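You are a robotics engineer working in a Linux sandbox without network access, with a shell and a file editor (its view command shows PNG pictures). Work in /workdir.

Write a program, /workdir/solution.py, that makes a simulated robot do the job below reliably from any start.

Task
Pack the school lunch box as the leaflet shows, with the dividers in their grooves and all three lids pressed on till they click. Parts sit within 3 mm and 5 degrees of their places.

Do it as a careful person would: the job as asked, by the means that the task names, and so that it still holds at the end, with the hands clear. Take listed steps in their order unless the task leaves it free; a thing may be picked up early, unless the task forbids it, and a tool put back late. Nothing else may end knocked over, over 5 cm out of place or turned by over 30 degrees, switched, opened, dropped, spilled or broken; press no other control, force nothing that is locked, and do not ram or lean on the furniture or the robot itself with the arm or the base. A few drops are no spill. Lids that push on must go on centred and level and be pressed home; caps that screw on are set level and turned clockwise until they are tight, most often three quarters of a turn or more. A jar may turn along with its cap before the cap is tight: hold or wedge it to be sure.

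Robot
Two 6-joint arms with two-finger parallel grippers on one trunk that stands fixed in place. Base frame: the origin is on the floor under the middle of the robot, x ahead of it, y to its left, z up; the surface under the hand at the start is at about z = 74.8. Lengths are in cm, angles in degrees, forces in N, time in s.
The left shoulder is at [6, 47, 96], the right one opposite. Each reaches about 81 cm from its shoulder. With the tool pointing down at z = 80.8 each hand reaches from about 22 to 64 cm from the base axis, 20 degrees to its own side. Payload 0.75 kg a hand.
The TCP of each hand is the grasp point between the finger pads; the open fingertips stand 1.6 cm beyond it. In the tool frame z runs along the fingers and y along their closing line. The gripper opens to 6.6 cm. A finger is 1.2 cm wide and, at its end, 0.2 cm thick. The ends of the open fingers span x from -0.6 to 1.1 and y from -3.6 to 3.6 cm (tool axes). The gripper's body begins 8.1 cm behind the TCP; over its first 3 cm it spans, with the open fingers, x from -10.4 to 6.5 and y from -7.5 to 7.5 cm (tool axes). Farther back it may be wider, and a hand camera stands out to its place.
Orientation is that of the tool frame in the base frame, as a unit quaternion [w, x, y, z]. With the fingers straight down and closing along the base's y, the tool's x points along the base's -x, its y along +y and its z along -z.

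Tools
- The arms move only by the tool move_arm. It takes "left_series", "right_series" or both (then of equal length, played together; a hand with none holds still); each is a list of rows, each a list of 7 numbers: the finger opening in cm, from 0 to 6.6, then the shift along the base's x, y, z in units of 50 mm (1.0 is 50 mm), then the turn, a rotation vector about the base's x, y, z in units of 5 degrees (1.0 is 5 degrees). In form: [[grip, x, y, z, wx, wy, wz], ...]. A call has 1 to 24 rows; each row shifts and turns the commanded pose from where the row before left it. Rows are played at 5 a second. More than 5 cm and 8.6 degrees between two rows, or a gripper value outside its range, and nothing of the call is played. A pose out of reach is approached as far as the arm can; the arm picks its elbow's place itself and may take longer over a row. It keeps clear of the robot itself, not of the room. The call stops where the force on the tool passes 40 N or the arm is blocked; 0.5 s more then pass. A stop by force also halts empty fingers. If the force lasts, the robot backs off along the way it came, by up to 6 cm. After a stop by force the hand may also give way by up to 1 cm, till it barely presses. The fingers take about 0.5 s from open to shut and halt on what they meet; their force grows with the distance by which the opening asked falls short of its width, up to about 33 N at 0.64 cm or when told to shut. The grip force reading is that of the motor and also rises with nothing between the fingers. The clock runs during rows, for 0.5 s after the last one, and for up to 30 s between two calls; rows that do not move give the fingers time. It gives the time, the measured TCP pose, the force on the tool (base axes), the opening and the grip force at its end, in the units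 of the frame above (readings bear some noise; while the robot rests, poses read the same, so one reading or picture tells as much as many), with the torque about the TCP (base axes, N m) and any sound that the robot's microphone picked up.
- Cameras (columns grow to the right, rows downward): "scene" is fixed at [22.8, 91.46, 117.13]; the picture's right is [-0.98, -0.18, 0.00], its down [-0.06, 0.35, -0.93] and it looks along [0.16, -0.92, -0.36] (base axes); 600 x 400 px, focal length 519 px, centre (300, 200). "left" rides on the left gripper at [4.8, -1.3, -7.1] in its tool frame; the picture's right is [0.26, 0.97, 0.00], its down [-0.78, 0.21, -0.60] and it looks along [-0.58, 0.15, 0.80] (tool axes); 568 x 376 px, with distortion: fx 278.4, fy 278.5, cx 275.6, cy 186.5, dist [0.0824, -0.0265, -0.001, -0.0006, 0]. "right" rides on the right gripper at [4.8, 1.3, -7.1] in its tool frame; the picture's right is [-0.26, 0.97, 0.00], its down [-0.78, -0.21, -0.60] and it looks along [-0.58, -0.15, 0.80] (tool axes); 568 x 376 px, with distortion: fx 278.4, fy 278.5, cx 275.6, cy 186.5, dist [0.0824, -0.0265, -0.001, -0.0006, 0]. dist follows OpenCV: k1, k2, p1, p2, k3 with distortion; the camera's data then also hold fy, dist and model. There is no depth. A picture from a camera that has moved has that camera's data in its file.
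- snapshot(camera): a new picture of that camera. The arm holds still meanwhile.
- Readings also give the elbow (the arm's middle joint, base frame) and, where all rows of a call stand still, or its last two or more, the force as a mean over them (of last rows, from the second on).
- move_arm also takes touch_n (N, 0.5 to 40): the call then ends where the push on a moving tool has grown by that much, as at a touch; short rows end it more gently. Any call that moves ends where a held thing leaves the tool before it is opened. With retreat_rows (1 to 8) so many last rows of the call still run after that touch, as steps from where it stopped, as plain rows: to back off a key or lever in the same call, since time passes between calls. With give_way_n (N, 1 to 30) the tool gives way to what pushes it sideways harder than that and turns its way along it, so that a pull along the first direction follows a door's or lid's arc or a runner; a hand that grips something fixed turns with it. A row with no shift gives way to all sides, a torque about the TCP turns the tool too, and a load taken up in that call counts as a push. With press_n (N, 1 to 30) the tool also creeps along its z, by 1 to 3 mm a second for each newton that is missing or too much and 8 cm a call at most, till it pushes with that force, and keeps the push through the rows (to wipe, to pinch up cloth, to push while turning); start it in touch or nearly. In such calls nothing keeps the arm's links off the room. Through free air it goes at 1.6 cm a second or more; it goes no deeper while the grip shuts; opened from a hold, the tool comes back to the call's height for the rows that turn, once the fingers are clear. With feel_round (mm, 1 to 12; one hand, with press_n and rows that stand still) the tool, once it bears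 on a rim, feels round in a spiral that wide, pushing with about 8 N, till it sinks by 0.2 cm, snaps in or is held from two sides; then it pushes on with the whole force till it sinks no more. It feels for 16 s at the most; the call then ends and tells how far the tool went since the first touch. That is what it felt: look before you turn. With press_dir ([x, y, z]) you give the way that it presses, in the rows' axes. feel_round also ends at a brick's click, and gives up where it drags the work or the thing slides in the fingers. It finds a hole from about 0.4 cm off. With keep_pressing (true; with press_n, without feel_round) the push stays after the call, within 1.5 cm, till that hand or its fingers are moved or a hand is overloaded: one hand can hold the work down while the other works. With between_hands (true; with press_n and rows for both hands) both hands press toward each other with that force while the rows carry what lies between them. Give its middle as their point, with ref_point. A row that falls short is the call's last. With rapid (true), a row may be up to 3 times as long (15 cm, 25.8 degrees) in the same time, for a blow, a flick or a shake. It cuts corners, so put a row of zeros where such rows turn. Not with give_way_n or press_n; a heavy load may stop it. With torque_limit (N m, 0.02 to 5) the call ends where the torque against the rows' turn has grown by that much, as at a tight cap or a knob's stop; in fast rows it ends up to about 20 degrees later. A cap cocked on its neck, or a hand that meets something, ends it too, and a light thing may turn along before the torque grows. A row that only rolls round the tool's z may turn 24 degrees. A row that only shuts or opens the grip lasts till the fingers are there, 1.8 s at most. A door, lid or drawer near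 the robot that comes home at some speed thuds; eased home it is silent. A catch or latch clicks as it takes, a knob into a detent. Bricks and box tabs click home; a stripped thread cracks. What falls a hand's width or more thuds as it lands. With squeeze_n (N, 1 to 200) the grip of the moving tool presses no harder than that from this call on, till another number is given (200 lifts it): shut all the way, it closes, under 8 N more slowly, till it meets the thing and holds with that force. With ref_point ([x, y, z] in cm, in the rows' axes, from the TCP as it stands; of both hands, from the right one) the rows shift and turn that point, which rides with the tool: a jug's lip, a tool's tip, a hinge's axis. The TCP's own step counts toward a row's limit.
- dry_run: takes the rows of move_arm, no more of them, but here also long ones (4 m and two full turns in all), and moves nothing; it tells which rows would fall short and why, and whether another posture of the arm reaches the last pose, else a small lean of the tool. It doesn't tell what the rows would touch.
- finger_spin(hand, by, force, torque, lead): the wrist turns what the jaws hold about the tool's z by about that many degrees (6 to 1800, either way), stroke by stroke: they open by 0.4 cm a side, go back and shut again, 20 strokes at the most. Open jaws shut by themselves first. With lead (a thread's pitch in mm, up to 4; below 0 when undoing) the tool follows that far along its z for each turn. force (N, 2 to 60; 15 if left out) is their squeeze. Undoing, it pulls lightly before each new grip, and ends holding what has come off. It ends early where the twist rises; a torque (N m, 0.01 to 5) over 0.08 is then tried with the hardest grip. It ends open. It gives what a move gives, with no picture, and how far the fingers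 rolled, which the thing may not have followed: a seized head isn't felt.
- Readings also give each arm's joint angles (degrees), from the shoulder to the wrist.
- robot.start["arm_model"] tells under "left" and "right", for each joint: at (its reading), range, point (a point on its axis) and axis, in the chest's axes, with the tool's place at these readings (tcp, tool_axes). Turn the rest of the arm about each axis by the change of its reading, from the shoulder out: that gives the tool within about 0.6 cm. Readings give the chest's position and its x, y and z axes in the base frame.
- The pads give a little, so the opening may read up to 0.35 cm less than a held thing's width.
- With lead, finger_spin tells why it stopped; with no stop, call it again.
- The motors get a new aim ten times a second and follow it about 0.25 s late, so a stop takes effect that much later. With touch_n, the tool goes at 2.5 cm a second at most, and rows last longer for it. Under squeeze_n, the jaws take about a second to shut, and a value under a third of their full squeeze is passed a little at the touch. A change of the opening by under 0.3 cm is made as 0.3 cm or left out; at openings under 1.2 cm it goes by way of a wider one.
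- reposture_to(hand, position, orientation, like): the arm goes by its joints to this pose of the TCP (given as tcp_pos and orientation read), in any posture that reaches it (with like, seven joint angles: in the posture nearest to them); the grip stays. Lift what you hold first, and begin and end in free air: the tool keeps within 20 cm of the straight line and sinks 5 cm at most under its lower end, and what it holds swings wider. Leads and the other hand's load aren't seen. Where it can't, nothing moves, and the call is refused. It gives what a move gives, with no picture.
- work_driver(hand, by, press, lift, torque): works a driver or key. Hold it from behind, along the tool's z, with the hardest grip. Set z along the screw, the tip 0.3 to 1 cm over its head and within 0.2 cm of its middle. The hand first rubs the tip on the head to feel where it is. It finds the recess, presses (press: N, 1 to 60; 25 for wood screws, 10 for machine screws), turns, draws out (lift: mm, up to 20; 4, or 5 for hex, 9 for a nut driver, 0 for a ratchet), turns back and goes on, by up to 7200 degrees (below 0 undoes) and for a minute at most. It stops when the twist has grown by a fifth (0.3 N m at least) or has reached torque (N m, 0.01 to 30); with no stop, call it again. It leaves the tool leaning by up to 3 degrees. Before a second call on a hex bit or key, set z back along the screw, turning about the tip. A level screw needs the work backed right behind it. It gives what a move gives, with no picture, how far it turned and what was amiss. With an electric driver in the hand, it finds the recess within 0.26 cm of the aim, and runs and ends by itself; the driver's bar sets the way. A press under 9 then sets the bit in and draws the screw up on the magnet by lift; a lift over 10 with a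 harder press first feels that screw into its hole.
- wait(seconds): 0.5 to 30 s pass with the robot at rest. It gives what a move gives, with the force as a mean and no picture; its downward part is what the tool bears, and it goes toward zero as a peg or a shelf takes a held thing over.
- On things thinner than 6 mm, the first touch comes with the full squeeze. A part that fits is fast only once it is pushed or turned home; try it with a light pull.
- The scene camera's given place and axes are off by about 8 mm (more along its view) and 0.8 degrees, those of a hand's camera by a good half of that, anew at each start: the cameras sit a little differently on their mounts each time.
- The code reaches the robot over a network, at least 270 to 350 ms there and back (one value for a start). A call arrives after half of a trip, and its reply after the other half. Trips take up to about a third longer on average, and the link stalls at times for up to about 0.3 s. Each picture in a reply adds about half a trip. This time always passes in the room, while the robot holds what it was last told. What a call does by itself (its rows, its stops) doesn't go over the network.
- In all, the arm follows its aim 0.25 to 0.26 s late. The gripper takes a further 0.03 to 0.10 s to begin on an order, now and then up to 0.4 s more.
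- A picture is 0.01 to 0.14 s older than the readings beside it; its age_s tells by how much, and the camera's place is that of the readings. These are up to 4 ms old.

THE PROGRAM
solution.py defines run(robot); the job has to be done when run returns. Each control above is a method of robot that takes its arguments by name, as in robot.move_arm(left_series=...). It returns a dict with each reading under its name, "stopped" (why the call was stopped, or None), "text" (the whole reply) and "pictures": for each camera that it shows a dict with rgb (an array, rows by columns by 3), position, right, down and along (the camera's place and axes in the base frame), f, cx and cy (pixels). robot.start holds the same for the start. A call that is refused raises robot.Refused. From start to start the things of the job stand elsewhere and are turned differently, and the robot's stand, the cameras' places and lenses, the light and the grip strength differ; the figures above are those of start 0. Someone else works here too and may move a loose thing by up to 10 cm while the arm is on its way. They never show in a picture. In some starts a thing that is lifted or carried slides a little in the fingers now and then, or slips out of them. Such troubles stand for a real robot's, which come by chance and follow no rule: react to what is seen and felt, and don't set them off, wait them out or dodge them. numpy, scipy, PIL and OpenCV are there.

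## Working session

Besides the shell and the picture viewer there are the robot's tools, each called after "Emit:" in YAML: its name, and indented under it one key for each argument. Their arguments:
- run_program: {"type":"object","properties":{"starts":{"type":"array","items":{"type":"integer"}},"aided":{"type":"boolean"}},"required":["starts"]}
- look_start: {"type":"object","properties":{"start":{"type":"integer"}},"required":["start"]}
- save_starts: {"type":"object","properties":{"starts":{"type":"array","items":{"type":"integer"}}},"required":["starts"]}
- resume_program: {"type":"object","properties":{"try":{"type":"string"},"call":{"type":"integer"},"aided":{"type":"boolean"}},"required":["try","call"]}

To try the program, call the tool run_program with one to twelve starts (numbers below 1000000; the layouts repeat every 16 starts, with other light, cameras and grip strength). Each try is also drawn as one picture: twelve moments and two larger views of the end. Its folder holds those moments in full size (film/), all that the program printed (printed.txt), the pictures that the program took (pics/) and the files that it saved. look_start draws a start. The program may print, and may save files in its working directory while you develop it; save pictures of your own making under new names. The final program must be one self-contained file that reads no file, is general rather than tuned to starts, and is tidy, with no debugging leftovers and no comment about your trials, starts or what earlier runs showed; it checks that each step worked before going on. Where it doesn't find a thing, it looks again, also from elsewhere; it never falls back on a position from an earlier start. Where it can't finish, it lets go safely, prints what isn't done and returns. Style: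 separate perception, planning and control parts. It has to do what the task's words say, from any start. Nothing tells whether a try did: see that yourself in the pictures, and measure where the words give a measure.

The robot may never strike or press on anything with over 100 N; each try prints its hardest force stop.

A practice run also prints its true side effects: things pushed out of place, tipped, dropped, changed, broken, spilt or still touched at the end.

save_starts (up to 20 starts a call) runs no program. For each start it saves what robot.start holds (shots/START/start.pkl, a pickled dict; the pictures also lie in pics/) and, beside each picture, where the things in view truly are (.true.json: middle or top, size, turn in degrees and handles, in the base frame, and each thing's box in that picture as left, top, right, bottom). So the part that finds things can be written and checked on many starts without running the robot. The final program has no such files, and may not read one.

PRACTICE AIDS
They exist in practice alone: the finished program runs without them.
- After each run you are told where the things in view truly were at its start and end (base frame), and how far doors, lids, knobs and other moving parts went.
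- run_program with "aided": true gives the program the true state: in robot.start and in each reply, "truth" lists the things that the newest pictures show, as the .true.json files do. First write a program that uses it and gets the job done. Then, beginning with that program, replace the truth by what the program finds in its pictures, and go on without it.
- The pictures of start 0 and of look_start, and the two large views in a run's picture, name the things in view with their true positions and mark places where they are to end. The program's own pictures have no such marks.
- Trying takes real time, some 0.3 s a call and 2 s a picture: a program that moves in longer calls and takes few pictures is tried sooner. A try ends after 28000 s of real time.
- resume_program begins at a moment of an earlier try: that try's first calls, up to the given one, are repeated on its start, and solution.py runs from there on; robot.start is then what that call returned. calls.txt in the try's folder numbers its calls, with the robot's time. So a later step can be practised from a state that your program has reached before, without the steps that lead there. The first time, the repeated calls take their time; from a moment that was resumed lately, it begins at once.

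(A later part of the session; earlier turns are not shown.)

```bash
cd /workdir && cat src/g_planning.py
```

```text
# =============================================================================
# Planning: grips, free room and viewpoints
# =============================================================================
REACH = 58.5  # from shoulder to wrist
EXTRA_MOVE = 5.0  # what one more move costs, as against reaching far or leaning the hand
NO_WAY_ON = 35.0  # what it costs if a thing that is set down can't go on to its goal from there
RISE = 7.0  # the arm has to reach this high over any grip, too


class Grip:
    """How a kind is taken: its width, the grip's height on it, and how far the fingertips reach past that.

    Only to be shifted, the thing may be gripped higher by what is to spare."""

    def __init__(self, width, height, depth, opening=OPEN, spots=((0, 0, 0),), squeeze=200, spare=0.0):
        self.width, self.height, self.depth, self.opening = width, height, depth, opening
        self.spots, self.squeeze, self.spare = spots, squeeze, spare
        self.release = width + (0.45 if width > 2 else 1.3)


GRIPS = {
    BOX: Grip(0.7, 4.0, 0.6, 3.0, [(7.8, y, 90) for y in (0, 1.8, -1.8, 5.4, -5.4, 8.8, -8.8)]
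              + [(x, 10.8, 0) for x in (2, -2, 5.5, -5.5)]),
    LONG_DIVIDER: Grip(0.3, 3.1, 0.6, 2.4, [(x, 0, yaw) for x in (2.2, -2.2, 3.7, -3.7) for yaw in (0, 180)]),
    SHORT_DIVIDER: Grip(0.3, 3.1, 0.6, 2.4),
    FREEZER_BLOCK: Grip(5.4, 1.1, 0.45, 6.4, [(x, 0, 0) for x in (0, -1.5, -3)]),
    SANDWICH: Grip(5.2, 2.0, 0.7, squeeze=4, spare=1.1),
    MUFFIN: Grip(5.4, 3.0, 0.6, squeeze=4, spare=1.0),
    SATSUMA: Grip(5.4, 1.95, 0.45, squeeze=6, spare=1.3),
    BOX_LID: Grip(1.5, 4.0, 0.5, 4.0),
    **dict.fromkeys((PURPLE_POT, YELLOW_POT), Grip(5.5, 4.2, 0.5, spare=0.5)),
    **dict.fromkeys((CLOSED_PURPLE_POT, CLOSED_YELLOW_POT), Grip(5.7, 5.1, 0.55, spare=0.4)),
    **dict.fromkeys((PURPLE_LID, YELLOW_LID), Grip(5.7, 0.85, 0.45))}


class Goal:
    """Where a thing is to go: a pose on another thing, or in the room."""

    def __init__(self, base, local):
        self.base, self.local = base, local

    @property
    def pose(self):
        return self.base.pose @ self.local if self.base else self.local

    def turned(self, symmetry):
        return Goal(self.base, self.local @ symmetry)

    def nearest(self, thing):
        """The same goal, turned by that symmetry of a thing which lies nearest to its pose."""
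        yaw, period = yaw_of(inverse(self.pose) @ thing.pose), thing.kind.period
        return self.turned(flat_pose(0, 0, 0, yaw - wrap(yaw, period) if period else yaw))

    def miss(self, thing):
        """How far a thing's middle is off sideways and in height, and by what angle it is turned and tilted."""
        local = inverse(self.nearest(thing).pose) @ thing.pose
        shift = local[:3, 3] + (local[:3, 2] - Z) * thing.kind.height / 2
        return np.linalg.norm(shift[:2]), abs(shift[2]), abs(yaw_of(local)), tilt_of(local)

    def seats(self, thing):
        """Whether a thing sits in its grooves, its compartment or on its rim, if not yet exactly."""
        sideways, height, turned, tilt = self.miss(thing)
        if thing.kind in DIVIDERS:
            return sideways < 0.3 and height < 0.3 and max(turned, tilt) < 3.5
        if thing.kind in LIDS:
            return sideways < 0.35 and height + 0.6 * thing.kind.radius * tilt * DEG < 0.6
        return sideways < 1.3 and height < 0.5 and tilt < 8


class Grasp:
    """A way to move a thing: the tool's pose on it, after turning the thing's frame by one of its symmetries."""

    def __init__(self, cost, side, hold, opening, first_turn, last_turn):
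        self.cost, self.side, self.hold, self.opening = cost, side, hold, opening
        self.first_turn, self.last_turn = first_turn, last_turn

    def tool_on(self, thing):
        return thing.pose @ self.first_turn @ self.hold


def lean_cost(lean):
    return (lean / (25 if lean > 0 else 18)) ** 2


def reach_cost(reach):
    return np.where(reach < REACH, (np.maximum(reach - 50, 0) / 4) ** 2, np.inf)


def posture_cost(side, tool, rise=RISE):
    joints = joints_for(side, tool)
    if not within_range(joints, 12):
        return np.inf
    reach = max(stretch(side, tool), stretch(side, shifted(tool, Z * rise)))
    return float(reach_cost(reach)) + 0.5 * (joints[5] / 120) ** 2


def within_reach(side, tool):
    """Whether an arm can get to a pose at all, without the margins that a plan keeps."""
    return stretch(side, shifted(tool, Z * 4)) < REACH + 1.4 and within_range(joints_for(side, tool), 5)


@functools.lru_cache(maxsize=None)
def holds(kind):
    """The tool's poses on a kind, their costs, and the turns that leave the kind as it was."""
    grip, poses, costs = GRIPS[kind], [], []
    for (x, y, yaw), lean in itertools.product(grip.spots, range(-25, 46, 5)):
        rotation = leaning(yaw, lean)
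        poses.append(pose((x, y, grip.height) - rotation @ (FINGERTIP - Z * grip.depth), rotation))
        costs.append(lean_cost(lean) + (0.3 if kind is FREEZER_BLOCK else 0.05) * (y if yaw == 90 else x) ** 2)
    turns = [flat_pose(0, 0, 0, yaw) for yaw in range(0, 360, kind.period or 15)]
    return np.array(poses), np.array(costs), np.array(turns)


def reach_costs(kind, side, poses):
    """A quick estimate that leaves out obstacles: the cost of each hold on a thing at each pose."""
    tools, _, turns = holds(kind)
    wrists = np.einsum("tij,hj->thi", turns, [np.r_[wrist_of(tool), 1] for tool in tools])
    arms = np.einsum("pij,thj->pthi", np.reshape(poses, (-1, 4, 4))[:, :3], wrists) - SHOULDERS[side]
    return reach_cost(np.linalg.norm(arms + Z * RISE, axis=-1).min(1) + 0.3)


def direct_costs(kind, start, goals):
    """A quick estimate of what it costs one hand to bring a thing from a pose to each of some others."""
    return np.min([holds(kind)[1] + reach_costs(kind, side, start) + reach_costs(kind, side, goals)
                   for side in SIDES], axis=(0, 2))


def handling_costs(kind, poses):
    """A quick estimate of what it costs the better hand to grip a thing at each of some poses."""
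    return np.min([holds(kind)[1] + reach_costs(kind, side, poses) for side in SIDES], axis=(0, 2))


def transfer_costs(kind, start, goals, handover=4.0):
    """Like direct_costs, but a thing that stands by itself may be set down on the way for the other hand."""
    relayed = EXTRA_MOVE + handover + min(handling_costs(kind, start)[0], 10) + handling_costs(kind, goals)
    return np.minimum(direct_costs(kind, start, goals), np.inf if kind in DIVIDERS else relayed)


def gripper(opening):
    return fingers(opening) + PALM


def chair_back(mat, sign):
    """The room that a chair may take which is pushed in at the table's end beyond a mat."""
    inner = MAT_HALF[1] + 6
    corners = [(x, sign * y, z) for x in (-8, 60) for y, z in [(inner, 0), (inner + 7, 27), (60, 27), (60, 0)]]
    return Solid(apply(mat.pose, corners))


class Obstacles:
    """The table, the things on it, and whatever stands behind and beside them."""
    PALM_WIRE = np.vstack([solid.wire(3.0) for solid in PALM])

    def __init__(self, scene, without=()):
        things = [thing for thing in scene.known() + scene.mats
                  if thing.sightings and thing not in without and not scene.holder(thing)]
        self.points = np.vstack([apply(thing.pose, thing.kind.wire) for thing in things] + [np.zeros((0, 3))])
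        self.solids = [(inverse(thing.pose), solid) for thing in things for solid in thing.kind.body]
        self.far_edge = scene.far_edge
        self.chairs = [chair_back(mat, sign) for mat, sign in zip(scene.mats, (1, -1)) if mat.sightings]

    def clearance(self, tool, opening, enough=1.0):
        """The least room round the gripper, up to what is enough."""
        solids = gripper(opening)
        corners = apply(tool, np.vstack([solid.corners for solid in solids]))
        heights = corners[:, 2] - TABLE
        room = min(enough, heights.min(), (self.far_edge + 2 + heights / 2 - corners[:, 0]).min())
        for chair in self.chairs:
            room = min(room, chair.distance(np.r_[corners, apply(tool, self.PALM_WIRE)]).min() - 2)
        points = apply(inverse(tool), self.points)
        points = points[(np.abs(points[:, :2]) < (13, 9)).all(1) & (points[:, 2] < 3)]
        pairs = [(solid, points) for solid in solids]
        pairs += [(solid, apply(to_thing, corners[heights < 10])) for to_thing, solid in self.solids]
        for solid, points in pairs:
            near = points[((points - solid.middle) ** 2).sum(1) < (solid.radius + enough) ** 2]
            if len(near):
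                room = min(room, solid.distance(near).min())
        return room

    def drop(self, tool, opening):
        """How far above a pose the fingers have to stay to be clear."""
        height = 0.0
        while height < 6:
            room = self.clearance(shifted(tool, Z * height), opening, 0.2)
            if room > 0.04:
                return height
            height += max(0.1, -room)
        return np.inf


def cheapest(costs, extra, limit):
    """The least sum of a listed cost and a further one that is slow to reckon, and its index."""
    best = (limit, None)
    for index in np.argsort(costs):
        if costs[index] >= best[0]:
            break
        best = min(best, (costs[index] + extra(index), index), key=lambda entry: entry[0])
    return best if best[1] is not None else (np.inf, None)


def room_cost(room):
    return ((0.8 - min(room, 0.8)) / 0.3) ** 2 if room > 0.05 else np.inf


def fall_cost(height):
    return 3 * height if height < 3.3 else np.inf


def plan_grasp(scene, thing, start, goal, without=()):
    """The cheapest grasp that takes a thing from one pose to another, or None."""
    grip, (tools, costs, turns) = GRIPS[thing.kind], holds(thing.kind)
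    obstacles = Obstacles(scene, [thing, *without])
    best = Grasp(np.inf, None, None, None, None, None)
    for side in scene.free_sides():
        bounds = costs + reach_costs(thing.kind, side, [start, goal]).sum(0)
        for index in np.argsort(bounds):
            if bounds[index] >= best.cost:
                break
            firsts, lasts = start @ turns @ tools[index], goal @ turns @ tools[index]
            first, first_turn = cheapest([posture_cost(side, tool) for tool in firsts], lambda k: room_cost(
                obstacles.clearance(firsts[k], grip.opening) + 0.4 * (grip.height < 1.5)), best.cost - costs[index])
            if first_turn is None:
                continue
            last, last_turn = cheapest([posture_cost(side, tool) for tool in lasts], lambda k: fall_cost(
                obstacles.drop(lasts[k], grip.release)), best.cost - costs[index] - first)
            if costs[index] + first + last < best.cost:
                best = Grasp(costs[index] + first + last, side, tools[index], grip.opening,
                             turns[first_turn], turns[last_turn])
    return best if best.side else None


def plan_shift(scene, thing, goal):
    """The cheapest grasp, as high on a thing as the walls round it demand, that shifts it a little; or None."""
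    grip, (tools, costs, turns) = GRIPS[thing.kind], holds(thing.kind)
    obstacles = Obstacles(scene, [thing])
    grasps = [Grasp(cost + posture_cost(side, thing.pose @ turned @ tool) + tightness, side, tool,
                    min(grip.width + play, OPEN), turned, turned)
              for side in scene.free_sides() for tool, cost in zip(tools, costs) for turned in turns
              for play, tightness in ((0.9, 0), (0.55, 2), (0.25, 6))]

    def height(grasp):
        return max(obstacles.drop(grasp.tool_on(thing), grasp.opening),
                   obstacles.drop(goal @ grasp.last_turn @ grasp.hold, min(grip.release, grasp.opening)))

    _, index = cheapest([grasp.cost for grasp in grasps], lambda k: np.interp(
        height(grasps[k]), [0, grip.spare + 0.01], [0, 3], right=np.inf), np.inf)
    if index is None:
        return None
    grasps[index].hold = shifted(grasps[index].hold, Z * height(grasps[index]))
    return grasps[index]


def plan_drag(scene, goal):
    """The cheapest pinch on a wall by which to drag the box along its cleared lane to a goal, or None."""
    tools, costs, turns = holds(BOX)
    box, opening = scene.box, GRIPS[BOX].opening
    cleared = [box] + in_the_way(scene, lane(box, goal))
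    before, after = Obstacles(scene, cleared), Obstacles(scene, cleared + scene.packed())
    grasps = [Grasp(cost + posture_cost(side, box.pose @ turned @ tool) + posture_cost(side, goal @ turned @ tool),
                    side, tool, opening, turned, turned)
              for side in scene.free_sides() for tool, cost in zip(tools, costs) for turned in turns]
    _, index = cheapest([grasp.cost for grasp in grasps], lambda k: room_cost(min(
        before.clearance(grasps[k].tool_on(box), opening),
        after.clearance(goal @ grasps[k].first_turn @ grasps[k].hold, opening))), np.inf)
    return None if index is None else grasps[index]


def plan_touch(scene, point, without):
    """The side and pose in which shut fingers best press down on a point, or None."""
    obstacles, options = Obstacles(scene, without), []
    for side, yaw, lean in itertools.product(scene.free_sides(), range(0, 360, 15), range(0, 46, 5)):
        rotation = leaning(yaw, lean)
        options.append((side, pose(point - rotation @ (FINGERTIP + 0.5 * X * min(lean / 5, 1)), rotation), lean))
    _, index = cheapest([posture_cost(side, tool) + lean_cost(lean) for side, tool, lean in options],
                        lambda k: room_cost(obstacles.clearance(options[k][1], 0) + 0.5), np.inf)
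    return None if index is None else options[index][:2]


class FloorPlan:
    """A map of how far each spot is from the edges of the table and of the mats, and from other things."""
    CELL, CORNER, SHAPE = 0.25, np.array([0.0, -90.0]), (400, 720)

    def __init__(self, scene, footprints=(), with_edges=True):
        free = np.zeros(self.SHAPE, np.uint8)
        mats = [apply(mat.pose, MAT.foot) for mat in scene.mats]
        sideways = np.vstack(mats)[:, 1]
        low, high = self.cells([(scene.near_edge, sideways.min()), (scene.far_edge, sideways.max())])
        free[low[0]:high[0], low[1]:high[1]] = 1
        cv2.polylines(free, [self.hull(points) for points in mats], True, 0)
        free |= not with_edges
        for points in footprints:
            cv2.fillConvexPoly(free, self.hull(points), 0)
        self.room = cv2.distanceTransform(free, cv2.DIST_L2, 5) * self.CELL

    def cells(self, points):
        cells = np.round((np.asarray(points)[..., :2] - self.CORNER) / self.CELL).astype(np.int32)
        return np.clip(cells, 0, np.array(self.SHAPE, np.int32) - 1)

    def hull(self, points):
        return cv2.convexHull(np.ascontiguousarray(self.cells(points)[:, ::-1]))

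    def margins(self, kind, poses):
        """The least room round a kind at each of some poses."""
        rim = kind.wire[np.unique(np.round(kind.wire[:, :2] / 0.7), axis=0, return_index=True)[1]]
        cells = self.cells(np.einsum("pij,nj->pni", poses[:, :2, :3], rim) + poses[:, None, :2, 3])
        return self.room[cells[..., 0], cells[..., 1]].min(1)


def footprint(kind, *poses, margin=0.0):
    """Points whose hull covers a thing on its way over some poses."""
    points = np.vstack([apply(at, kind.wire) for at in poses])
    points = cv2.convexHull(points[:, :2].astype(np.float32))[:, 0]
    return (points[:, None] + ring(margin, 0, 8)[:, :2]).reshape(-1, 2)


def overlap(first, second):
    hulls = [cv2.convexHull(points.astype(np.float32)) for points in (first, second)]
    return cv2.intersectConvexConvex(*hulls)[0] > 0


def in_the_way(scene, area):
    """The things outside the box that stand in an area."""
    return [thing for thing in scene.parts if thing.sightings and not thing.parent
            and thing.kind not in DIVIDERS + (BOX_LID,) and overlap(footprint(thing.kind, thing.pose), area)]


def lane(box, goal):
    """The area that the box needs on its way to a goal, with room for a finger."""
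    return footprint(BOX, box.pose, goal, margin=1.2)


def table_spots(scene):
    return np.array(list(itertools.product(np.arange(scene.near_edge + 3, scene.far_edge - 3), np.arange(-60, 60))))


def handover_costs(scene, stations):
    """For each pose of the box, what it costs both hands to reach the best spot that it leaves free."""
    floor, spots = FloorPlan(scene), table_spots(scene)
    spots = spots[floor.room[tuple(floor.cells(spots).T)] > 3.5]
    places = np.c_[spots, scene.ground(SANDWICH, spots)]
    poses, costs = np.array([pose(place) for place in places]), holds(SATSUMA)[1]
    costs = sum((np.where(costs > 1.5, np.inf, costs) + reach_costs(SATSUMA, side, poses)).min(1) for side in SIDES)
    free = [(np.abs(apply(inverse(station), places)[:, :2]) > (12.8, 15.8)).any(1) for station in stations]
    return np.minimum(np.where(free, costs, np.inf).min(1), NO_WAY_ON)


def plan_station(scene, tasks, shunned):
    """Where the box best stands for the tasks to come: (kind, its poses now, its place in the box)."""
    box, yaw = scene.box, np.mean([yaw_of(mat.pose) for mat in scene.mats])
    places = itertools.product(np.arange(scene.near_edge + 9, scene.near_edge + 22), box.place[1] + np.arange(-16, 17))
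    poses = np.array([flat_pose(x, y, TABLE, yaw) for x, y in places])
    poses = np.r_[[box.pose], poses[FloorPlan(scene).margins(BOX, poses) > 0.7]]
    costs, handover = np.r_[0, np.full(len(poses) - 1, EXTRA_MOVE)], handover_costs(scene, poses)
    for kind, starts, local in tasks:
        costs += np.minimum(np.min([transfer_costs(kind, start, poses @ local, handover) for start in starts], 0), 100)
    for at in shunned:
        costs += 100 * (np.linalg.norm(poses[:, :3, 3] - at[:3, 3], axis=1) < 3)

    def effort(index):
        if index and plan_drag(scene, poses[index]) is None:
            return np.inf
        return EXTRA_MOVE * len(in_the_way(scene, lane(box, poses[index]))) if index else 0

    return poses[cheapest(costs, effort, np.inf)[1]]


def plan_rest(scene, thing, goal, keep_free, without=(), gone=()):
    """The best free spot on a thing's way to a goal: the cost of both legs, the spot and the first grasp.

    Some things may be left out of account altogether, and others as gone by the second leg."""
    kind, spots = thing.kind, table_spots(scene)
    turns = [flat_pose(0, 0, 0, yaw) for yaw in (range(-90, 90, 15) if kind.period else [0])]
    others = [footprint(other.kind, other.pose) for other in scene.known() if other not in [thing, *without]]
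    floor = FloorPlan(scene, keep_free + others)
    spots = spots[floor.room[tuple(floor.cells(spots).T)] > GRIPS[kind].width / 2]
    poses = np.array([shifted(turned, place) for place in np.c_[spots, scene.ground(kind, spots)] for turned in turns])
    poses = poses[floor.margins(kind, poses) > 0.8] if len(poses) else poses
    best = (np.inf, None, None)
    if not len(poses):
        return best
    crowding = np.maximum(3.5 - FloorPlan(scene, others, False).margins(kind, poses), 0) ** 2 / 2
    costs = direct_costs(kind, thing.pose, poses) + np.minimum(direct_costs(kind, goal, poses), NO_WAY_ON) + crowding
    costs += 0.03 * np.linalg.norm(poses[:, :3, 3] - thing.place, axis=1)
    for _ in range(20):
        index = np.argmin(costs)
        if costs[index] >= best[0]:
            break
        first = plan_grasp(scene, thing, thing.pose, poses[index], without=without)
        if first:
            second = plan_grasp(scene, thing, poses[index], goal, without=[*without, *gone])
            cost = first.cost + min(second.cost if second else np.inf, NO_WAY_ON) + crowding[index]
            best = min(best, (cost, poses[index], first), key=lambda plan: plan[0])
        alike = np.abs(wrap(np.arctan2(poses[:, 1, 0], poses[:, 0, 0]) / DEG - yaw_of(poses[index]), 180)) < 40
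        costs[alike & (np.linalg.norm(poses[:, :3, 3] - poses[index, :3, 3], axis=1) < 2.5)] = np.inf
    return best


def plan_draw(thing):
    """The point on a flat thing's top by which to draw it toward the nearer arm, and how far."""
    toward = min(((shoulder - thing.place) * [1, 1, 0] for shoulder in SHOULDERS.values()), key=np.linalg.norm)
    toward /= np.linalg.norm(toward)
    along = np.sign(thing.pose[:3, 0] @ toward) * 0.65 * thing.kind.wire[:, 0].max()
    return np.array([along, 0, thing.kind.height]), 8 * toward


def skeleton(side, tool):
    """Points along an arm from its elbow to its fingers."""
    _, points, _ = chain(side, joints_for(side, tool))
    return np.vstack([np.linspace(points[2], points[3], 8), np.linspace(points[3], tool[:3, 3] - 8 * tool[:3, 2], 4)])


def arms_apart(side, tool, other_side, other):
    """Whether two arms keep well clear of each other."""
    bones = np.linalg.norm(skeleton(side, tool)[:, None] - skeleton(other_side, other), axis=-1).min()
    if bones < 13 or bones > 32:
        return bones > 32
    solids = gripper(OPEN)
    corners = np.vstack([solid.corners for solid in solids])
    return all(solid.distance(apply(inverse(a) @ b, corners)).min() > 4
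               for a, b in ((tool, other), (other, tool)) for solid in solids)


def viewpoint(hand, target, distance, swing, lean, row=130):
    """The tool's pose from which its camera shows a target in a row of the picture, between the fingers."""
    toward = target - SHOULDERS[hand.side]
    rotation = leaning(np.arctan2(toward[1], toward[0]) / DEG + swing * (1 if hand.side == "left" else -1), lean)
    ray = np.array([0, (row - 186) / 278, 1])
    return pose(target - rotation @ apply(hand.camera.local, ray / np.linalg.norm(ray) * distance), rotation)


def plan_post(scene, hand, worker, targets):
    """The pose from which an idle hand best watches the other one work at some points, or None."""
    target, best = targets.mean(0), (np.inf, None)
    busy = [shifted(worker.tool.pose, Z * rise) for rise in (-5, 0, RISE)]
    obstacles = Obstacles(scene)
    for distance, swing, lean in itertools.product(range(24, 41, 4), range(-75, 76, 25), (0, 12, 24, 36)):
        tool = viewpoint(hand, target, distance, swing, lean)
        cost = distance / 6 + posture_cost(hand.side, tool, 0) / 2 + ((lean - 24) / 20) ** 2
        if cost >= best[0] or tool[2, 3] < TABLE + 12 or obstacles.clearance(tool, OPEN, 2) < 2:
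            continue
        camera = tool @ hand.camera.local
        ahead = apply(inverse(camera), targets)
        cost += 6 * hidden(ahead / ahead[:, 2:], ahead[:, 2] - 0.3,
                           [(inverse(busy[1]) @ camera, gripper(worker.opening))]).mean()
        if cost < best[0] and all(arms_apart(hand.side, tool, worker.side, other) for other in busy):
            best = (cost, tool)
    return best[1]
```

```bash
cd /workdir && cat src/h_control.py src/j_job.py
```

```text
# =============================================================================
# Control: moving the arms
# =============================================================================
class Joints:
    """Sag and friction of an arm's soft joints, learnt from where the arm comes to rest."""
    STIFFNESS = np.array([2.0, 4.4, 3.9, 0.6, 1.2, 0.25])  # N m a degree
    FRICTION = np.array([0.19, 1.0, 0.38, 0.25, 0.35, 0.33])  # degrees by which a joint trails
    STILL = np.array([0.05, 0.08, 0.12, 0.12, 0.12, 0.2])  # a smaller turn isn't asked for

    def __init__(self):
        self.terms = np.c_[[0, -0.1, 0.25, 0, 0, 0], self.FRICTION]
        self.spread = np.array([np.diag([0.5 * f, 0.15 * f]) ** 2 for f in self.FRICTION])

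    @staticmethod
    def loading(angles):
        """How the arm's weight adds to each joint's sag, and by what factor it changes its friction."""
        _, points, axes = chain("left", angles)
        load = np.linalg.norm((points[3] + 8 * axes[5] - points[0])[:2]) / 50
        return np.array([0, 1.7 * load, 0, 0, 0, 0]), np.array([1, 0.28 + 0.9 * load, 1, 1, 1, 1])

    def aim(self, angles, senses):
        """The command under which joints that turn in those senses arrive at those angles."""
        sag, factors = self.loading(angles)
        return angles - sag - self.terms[:, 0] + self.terms[:, 1] * factors * senses

    def learn(self, angles, misses, senses, travel):
        factors = self.loading(angles)[1]
        for j, friction in enumerate(self.FRICTION):
            self.spread[j] += np.diag([0.03 + 0.15 * friction * min(travel / 40, 1), 0.01 * friction]) ** 2
            if senses[j]:
                row = np.array([1, -senses[j] * factors[j]])
                gain = self.spread[j] @ row / (row @ self.spread[j] @ row + 0.13 ** 2)
                self.terms[j] += gain * np.clip(misses[j], -0.5, 0.5)
                self.spread[j] -= np.outer(gain, row @ self.spread[j])


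def paced(costs):
    """Where along a path each row ends, if a row may cost one: gentle at both ends."""
    total = max(costs.sum(), 1e-6)
    count = int(total) + 3
    rows = np.arange(count)
    speeds = np.minimum(np.minimum((rows + 1) / 2, 0.15 * 2.0 ** (count - 1 - rows)), 1)
    while speeds.sum() < total:
        speeds = np.insert(speeds, len(speeds) // 2, 1)
    marks = np.cumsum(speeds) / speeds.sum() * total
    return np.interp(marks, np.r_[0, np.cumsum(costs)], np.arange(len(costs) + 1))


class Arm:
    """Moves one hand along true poses."""

    def __init__(self, robot, hand):
        self.robot, self.hand, self.side = robot, hand, hand.side
        self.joints = Joints()
        self.grip, self.adrift, self.clicks, self.mounts = OPEN, False, 0, []
        self.read(robot.start)
        self.command = tool_at(self.side, self.joints.aim(hand.flange.readings, 0))

    @property
    def pose(self):
        return self.hand.tool.pose

    def read(self, reply):
        """The joint angles come rounded; the tool's place refines them."""
        self.reply = reply
        self.clicks += bool(re.search(r"heard:.*(snap|click)", reply["text"]))
        mirror = -1 if self.side == "left" else 1
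        angles = np.array(reply[self.side + "_joint angles"])[[0, 1, 3, 4, 5, 6]] * [mirror, 1, 1, mirror, 1, mirror]
        place = tool_at(self.side, angles)[:3, 3]
        self.hand.read(angles + np.linalg.pinv(lever_arms(self.side, angles, place), 0.1)
                       @ (reply[self.side + "_tcp_pos"] - place))
        self.hand.opening = reply[self.side + "_gripper_width"]

    def read_camera(self, picture):
        """A picture's place tells the joint angles finely, once the first few have shown how it rides on the tool."""
        nominal = camera_mount(self.side)
        if len(self.mounts) < 10:
            self.mounts.append(step_of(inverse(tool_at(self.side, self.hand.flange.readings) @ nominal) @ picture.given))
        self.hand.read(joints_for(self.side, picture.given @ inverse(nominal @ nudge(np.mean(self.mounts, 0)))))

    def play(self, commands, **options):
        """Send commanded poses as rows; tells why they were stopped, if so."""
        rows = []
        for command in commands:
            shift = command[:3, 3] - self.command[:3, 3]
            rotation = turn_vector(command[:3, :3] @ self.command[:3, :3].T)
            count = int(max(np.linalg.norm(shift) / 4.8, np.linalg.norm(rotation) / 8.4)) + 1
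            rows += [[float(self.grip), *map(float, np.r_[shift, rotation] / 5 / count)]] * count
            self.command = command
        for part in np.array_split(np.array(rows), (len(rows) + 23) // 24):
            self.read(self.robot.move_arm(**{self.side + "_series": part.tolist()}, **options))
            if self.reply["stopped"]:
                self.command, self.adrift = tool_at(self.side, self.hand.flange.readings), True
                return self.reply["stopped"]
        return None

    def follow(self, path, pace=3.5, free=True, **options):
        """Go along close true poses by so many cm a row, making up for sag and friction."""
        start = self.hand.flange.readings
        joints = np.array([self.hand.readings_for(tool) for tool in path])
        steps = np.array([gap(a, b) for a, b in zip(path, path[1:])])
        costs = np.max([steps[:, 0] / pace, steps[:, 1] / (2.2 * pace),
                        np.abs(np.diff(joints, axis=0)).max(1) / (3 * pace)], axis=0)
        anchor, senses, commands = start.copy(), np.zeros(6), []
        for at in paced(costs):
            angles = np.array([np.interp(at, np.arange(len(path)), joint) for joint in joints.T])
            moving = np.abs(angles - anchor) > Joints.STILL
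            senses[moving], anchor[moving] = np.sign(angles - anchor)[moving], angles[moving]
            commands.append(tool_at(self.side, self.joints.aim(angles, senses)))
        commands += [commands[-1]] * 2 + [tool_at(self.side, self.joints.aim(angles, 0))]
        stopped = self.play(commands, **options)
        if free and not stopped:
            self.joints.learn(angles, self.hand.flange.readings - angles, senses, np.linalg.norm(angles - start))
        return stopped

    def go(self, target, pace=1.0, **options):
        return self.follow(line(self.pose, target), pace, **options)

    def push(self, force):
        """Press straight down with about that force, and let up again."""
        angles = self.hand.flange.readings
        torques = -lever_arms(self.side, angles, tool_at(self.side, angles)[:3, 3])[2] / DEG / 100
        resting = self.joints.aim(angles, 0)
        loaded = self.joints.aim(angles, np.clip(torques * 20, -1, 1)) + force * torques / Joints.STIFFNESS
        shares = [0.25, 0.5, 0.7, 0.85, 1, 1, 1, 1]
        stopped = self.play([tool_at(self.side, resting + share * (loaded - resting)) for share in shares])
        self.play([tool_at(self.side, self.joints.aim(self.hand.flange.readings, 0))] * 2)
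        return stopped

    def anchor(self, command):
        """Put the commanded pose at a known place again, as is needed after a stop."""
        vector = turn_vector(command[:3, :3]) * DEG
        angle = np.linalg.norm(vector)
        self.read(self.robot.reposture_to(
            hand=self.side, position=command[:3, 3].tolist(), like=self.reply[self.side + "_joint angles"],
            orientation=np.r_[np.cos(angle / 2), np.sin(angle / 2) * vector / angle].tolist()))
        self.command, self.adrift = command, bool(self.reply["stopped"])

    def set_grip(self, opening, rows=3, **options):
        self.grip = opening
        return self.play([self.command] * rows, **options)


# =============================================================================
# The job
# =============================================================================
class Step:
    """A step of the leaflet: a kind, and its place in the box, whose x points away from the robot."""

    def __init__(self, kind, x, y, z, yaw=0, on=BOX, closed=None):
        self.kind, self.local, self.on, self.closed = kind, flat_pose(x, y, z, yaw), on, closed
        self.thing = self.aim = None
        self.done = self.stale = False
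        self.tries = self.shifts = self.presses = self.clicks = 0


def leaflet():
    on_block, on_pot = BOX_FLOOR + FREEZER_BLOCK.height, BOX_FLOOR + POT_LID_SEAT
    return [Step(LONG_DIVIDER, 0, 3.6, BOX_FLOOR), Step(LONG_DIVIDER, 0, -3.6, BOX_FLOOR, 180),
            Step(SHORT_DIVIDER, 0, 7.125, BOX_FLOOR, 90), Step(SHORT_DIVIDER, 0, -7.125, BOX_FLOOR, 90),
            Step(FREEZER_BLOCK, 0, 0, BOX_FLOOR),
            Step(SANDWICH, 3.5, 0, on_block), Step(SANDWICH, -3.5, 0, on_block),
            Step(PURPLE_POT, 3.83, 7.13, BOX_FLOOR), Step(YELLOW_POT, -3.83, 7.13, BOX_FLOOR),
            Step(PURPLE_LID, 3.83, 7.13, on_pot, on=PURPLE_POT, closed=CLOSED_PURPLE_POT),
            Step(YELLOW_LID, -3.83, 7.13, on_pot, on=YELLOW_POT, closed=CLOSED_YELLOW_POT),
            Step(MUFFIN, 3.83, -7.13, BOX_FLOOR), Step(SATSUMA, -3.83, -7.13, BOX_FLOOR),
            Step(BOX_LID, 0, 0, 3.9, 90)]


class Job:
    """Works through the leaflet. Each move is chosen by what was last seen, so that mishaps are made good."""
    MOVES = 24  # at most, for one step
    PRESSES = [(10, 15, 20, 26), (26, 33), (42,), (50,)]

    def __init__(self, robot):
        self.steps = leaflet()
        self.scene = Scene([step.kind for step in self.steps])
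        self.mover = Mover(robot, self.scene)
        self.surveyor, self.handler = Surveyor(self.mover), Handler(self.mover)
        self.station = self.tray = self.origin = None
        self.shunned = []

    def work(self):
        self.persist(self.survey, "the things aren't to be found")
        for step in self.steps[:-1]:
            self.pack(step)
        for step in self.steps:
            if step.on is BOX and step.kind not in DIVIDERS + (FREEZER_BLOCK, BOX_LID):
                self.check_again(step)
        self.pack(self.steps[-1])

    def persist(self, move, complaint):
        """Make one move after another till one tells that all is well."""
        for _ in range(self.MOVES):
            try:
                if move():
                    return
            except Trouble as trouble:
                print(f"Going on after a mishap: {trouble}.")
        raise Trouble(complaint)

    def survey(self):
        self.surveyor.begin()
        stands = [thing.place for thing in self.scene.known() if thing.kind in DIVIDERS + (BOX_LID,)]
        if stands:
            self.tray = min(self.scene.mats, key=lambda mat: np.linalg.norm(mat.place - np.mean(stands, 0)))
        return bool(stands)

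    def pack(self, step):
        self.persist(lambda: self.advance(step), f"the {step.kind.name} can't be put in its place")
        sideways, _, turned, _ = self.goal(step).miss(step.thing)
        step.done = step.kind in LIDS or sideways < 0.3 and turned < 5
        if step.closed:
            pot_step = self.step_of(step.on)
            pot_step.thing.kind, step.thing.sightings = step.closed, 0
            self.check_again(pot_step)

    def check_again(self, step):
        """Look anew at a packed thing, which later work may have nudged, and put it right."""
        step.stale, step.shifts = True, 0
        self.scene.belief.doubt(step.thing, [0.15, 0.15, 0, 0, 0, 1.0 * bool(step.kind.period)])
        self.pack(step)

    def step_of(self, kind):
        return next(step for step in self.steps if step.kind is kind)

    def goal(self, step):
        if step.on is BOX:
            return Goal(self.scene.box, step.local)
        return Goal(self.step_of(step.on).thing, pose(Z * POT_LID_SEAT))

    def free_things(self, kind):
        taken = [step.thing for step in self.steps]
        return [thing for thing in self.scene.parts if thing.kind is kind and thing not in taken]

    def advance(self, step):
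        """Make the next move of a step; True once nothing is left to do."""
        self.free_hands(step)
        self.find_missing(step)
        if not self.settle_box(step):
            return False
        step.thing = step.thing or self.choose(step)
        thing, goal = step.thing, self.goal(step)
        sideways, _, turned, _ = goal.miss(thing)
        if step.stale:
            step.stale = False
            self.handler.inspect(thing)
        elif self.scene.holder(thing) or not goal.seats(thing):
            self.bring(step)
        elif thing.parent is not goal.base:
            self.scene.belief.attach(thing, goal.base)
        elif thing.kind in LIDS:
            return self.close(step)
        elif thing.kind not in DIVIDERS and (sideways > 0.19 + 0.015 * step.shifts or turned > 3.5) and step.shifts < 5:
            self.correct(step)
        else:
            return True
        return False

    def on_its_way(self, step):
        """Whether a step's thing is held so that the hand can take it to its place."""
        hand = step.thing and step.tries and self.scene.holder(step.thing)
        return hand and posture_cost(hand.side, step.aim.pose @ inverse(step.thing.local), 4) < np.inf

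    def free_hands(self, step):
        """Put back what is held and isn't worth another try. A divider, which doesn't stand by itself, is kept."""
        for arm in self.mover.arms.values():
            if arm.hand.held and arm.hand.held.kind not in DIVIDERS and not self.on_its_way(step):
                self.put_back(arm)

    def find_missing(self, step):
        """Look for whatever this step needs and has no known place."""
        wanted = [self.scene.box, self.goal(step).base] + ([step.thing] if step.thing else self.free_things(step.kind))
        for thing in [thing for thing in dict.fromkeys(wanted) if not thing.sightings]:
            if not self.surveyor.look_around([thing], thing.place if thing.place.any() else None):
                raise Trouble(f"the {thing.kind.name} isn't to be seen")

    def settle_box(self, step):
        """Bring the box to where both arms reach well; True once it stands there."""
        box, busy = self.scene.box, len(self.scene.free_sides()) < 2
        if self.on_its_way(step) or self.station is not None and gap(box.pose, self.station)[0] < (0.7 if busy else 2.5):
            return True
        if not busy:
            tasks = [(task.kind, [thing.pose for thing in [task.thing] + self.free_things(task.kind)
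                                  if thing and thing.sightings], task.local) for task in self.steps if not task.done]
            self.station = plan_station(self.scene, [task for task in tasks if task[1]], self.shunned)
        if gap(box.pose, self.station)[0] < 0.1:
            return True
        if self.clear(lane(box, self.station)):
            self.handler.drag(self.station)
        return False

    def choose(self, step):
        def cost(thing):
            grasp = plan_grasp(self.scene, thing, thing.pose, self.goal(step).pose)
            return grasp.cost if grasp else 100 + transfer_costs(thing.kind, thing.pose, self.goal(step).pose)[0]
        things = self.free_things(step.kind)
        return min(things, key=cost) if len(things) > 1 else things[0]

    def keep_free(self):
        """The areas where nothing is to be set down."""
        return [footprint(MAT, self.tray.pose), lane(self.scene.box, self.station)]

    def move_to(self, thing, spot, grasp):
        self.origin = Goal(None, thing.pose @ grasp.first_turn)
        if self.handler.take(thing, grasp):
            self.handler.set_down(self.mover.arms[grasp.side], Goal(None, spot @ grasp.last_turn), 2.0)

    def put_back(self, arm):
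        self.handler.set_down(arm, self.origin, 2.0)

    def clear(self, area, sparing=None):
        """Set aside one of the things in an area; True if there is none."""
        things = [thing for thing in in_the_way(self.scene, area) if thing is not sparing]
        plans = [(plan_rest(self.scene, thing, self.station @ self.step_of(thing.kind).local, self.keep_free() + [area],
                            gone=[self.scene.box, *self.scene.packed()]), thing) for thing in things]
        if plans:
            (_, spot, grasp), thing = min(plans, key=lambda plan: plan[0][0])
            if grasp is None:
                raise Trouble(f"the {thing.kind.name} is in the way and can't be set aside")
            self.move_to(thing, spot, grasp)
        return not plans

    def bring(self, step):
        """Take a step's thing to its place, or make a move that gets it within reach."""
        thing, goal, scene = step.thing, self.goal(step), self.scene
        if not scene.holder(thing):
            step.tries = 0
            grasp = plan_grasp(scene, thing, thing.pose, goal.pose)
            if thing.kind not in DIVIDERS and self.prepare(thing, goal, grasp):
                return
            if grasp is None:
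                self.shunned, self.station = self.shunned + [scene.box.pose], None
                raise Trouble(f"the {thing.kind.name} can't be reached")
            self.origin, step.aim = Goal(thing.parent, thing.local @ grasp.first_turn), goal.turned(grasp.last_turn)
            if not self.handler.take(thing, grasp):
                return
            step.tries = self.MOVES if thing.kind in DIVIDERS else 3
        arm = self.mover.arms[scene.holder(thing).side]
        step.clicks, step.shifts, step.tries = self.handler.clicks, 0, max(step.tries - 1, 0)
        if thing.kind in DIVIDERS:
            self.handler.slot_in(arm, step.aim)
        else:
            over = 1.3 if thing.kind in LIDS else BOX.height + 0.6 - step.local[2, 3]
            self.handler.set_down(arm, step.aim, over)
        self.handler.inspect(thing)

    def prepare(self, thing, goal, grasp):
        """Where a grasp is poor or there is none, make a move that allows a better one; False if none does."""
        scene, cost = self.scene, grasp.cost if grasp else np.inf
        if cost < 9:
            return False
        relayed, spot, first = plan_rest(scene, thing, goal.pose, self.keep_free())
        if relayed < NO_WAY_ON and relayed + EXTRA_MOVE + fall_cost(2.3) * (thing.kind is FREEZER_BLOCK) < cost:
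            self.move_to(thing, spot, first)
            return True
        return grasp is None and self.unblock(thing, goal)

    def unblock(self, thing, goal):
        """Make a move for a thing that can't be gripped, or can't be handed on; False if there is none."""
        scene = self.scene
        if plan_grasp(scene, thing, thing.pose, thing.pose):
            loose = [part for part in scene.known() if part.kind not in DIVIDERS + (BOX, BOX_LID) and not part.parent]
            relayed, spot, _ = plan_rest(scene, thing, goal.pose, self.keep_free(), loose)
            areas = [footprint(thing.kind, spot, margin=margin) for margin in (2.5, 5)] if relayed < NO_WAY_ON else []
        elif thing.kind is FREEZER_BLOCK and handling_costs(thing.kind, thing.pose)[0] > 12:
            point, shift = plan_draw(thing)
            if self.clear(footprint(thing.kind, thing.pose, shifted(thing.pose, shift), margin=2.0), thing):
                self.handler.slide(thing, point, Goal(None, shifted(thing.pose @ pose(point), shift)), 1.5)
            return True
        else:
            areas = []
        areas += [footprint(thing.kind, thing.pose, margin=margin) for margin in (3, 7)]
        return not all(self.clear(area, thing) for area in areas)

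    def correct(self, step):
        """Shift a thing that stands in its compartment, but not close enough to its place."""
        thing, goal = step.thing, self.goal(step).nearest(step.thing)
        step.shifts, step.tries = step.shifts + 1, 0
        if thing.kind is FREEZER_BLOCK:
            self.handler.slide(thing, Z * thing.kind.height, goal, 0.09)
            return
        grasp = plan_shift(self.scene, thing, goal.pose)
        if grasp:
            self.origin = goal.turned(grasp.last_turn)
            self.handler.shift(thing, grasp, self.origin)

    def close(self, step):
        """Press a lid that lies on centred and level; True once it has clicked."""
        if self.handler.clicks > step.clicks:
            return True
        if step.presses >= len(self.PRESSES):
            step.presses = 0
            self.bring(step)
            return False
        step.presses += 1
        self.handler.press(step.thing, self.PRESSES[step.presses - 1])
        self.handler.inspect(step.thing)
        return False

    def stand_back(self):
        """Set down whatever is held, and take both hands away."""
        for arm in self.mover.arms.values():
            for move in [self.put_back] * bool(arm.hand.held) + [self.mover.park]:
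                try:
                    move(arm)
                except Trouble as trouble:
                    print(f"While standing back, {trouble}.")


def run(robot):
    job = Job(robot)
    try:
        job.work()
    except (Trouble, robot.Refused) as trouble:
        print(f"Giving up: {trouble}.")
    job.stand_back()
    left = [step.kind.name for step in job.steps if not step.done]
    print("Not done: " + ", ".join(left) + "." if left else "The lunch box is packed and closed.")
```

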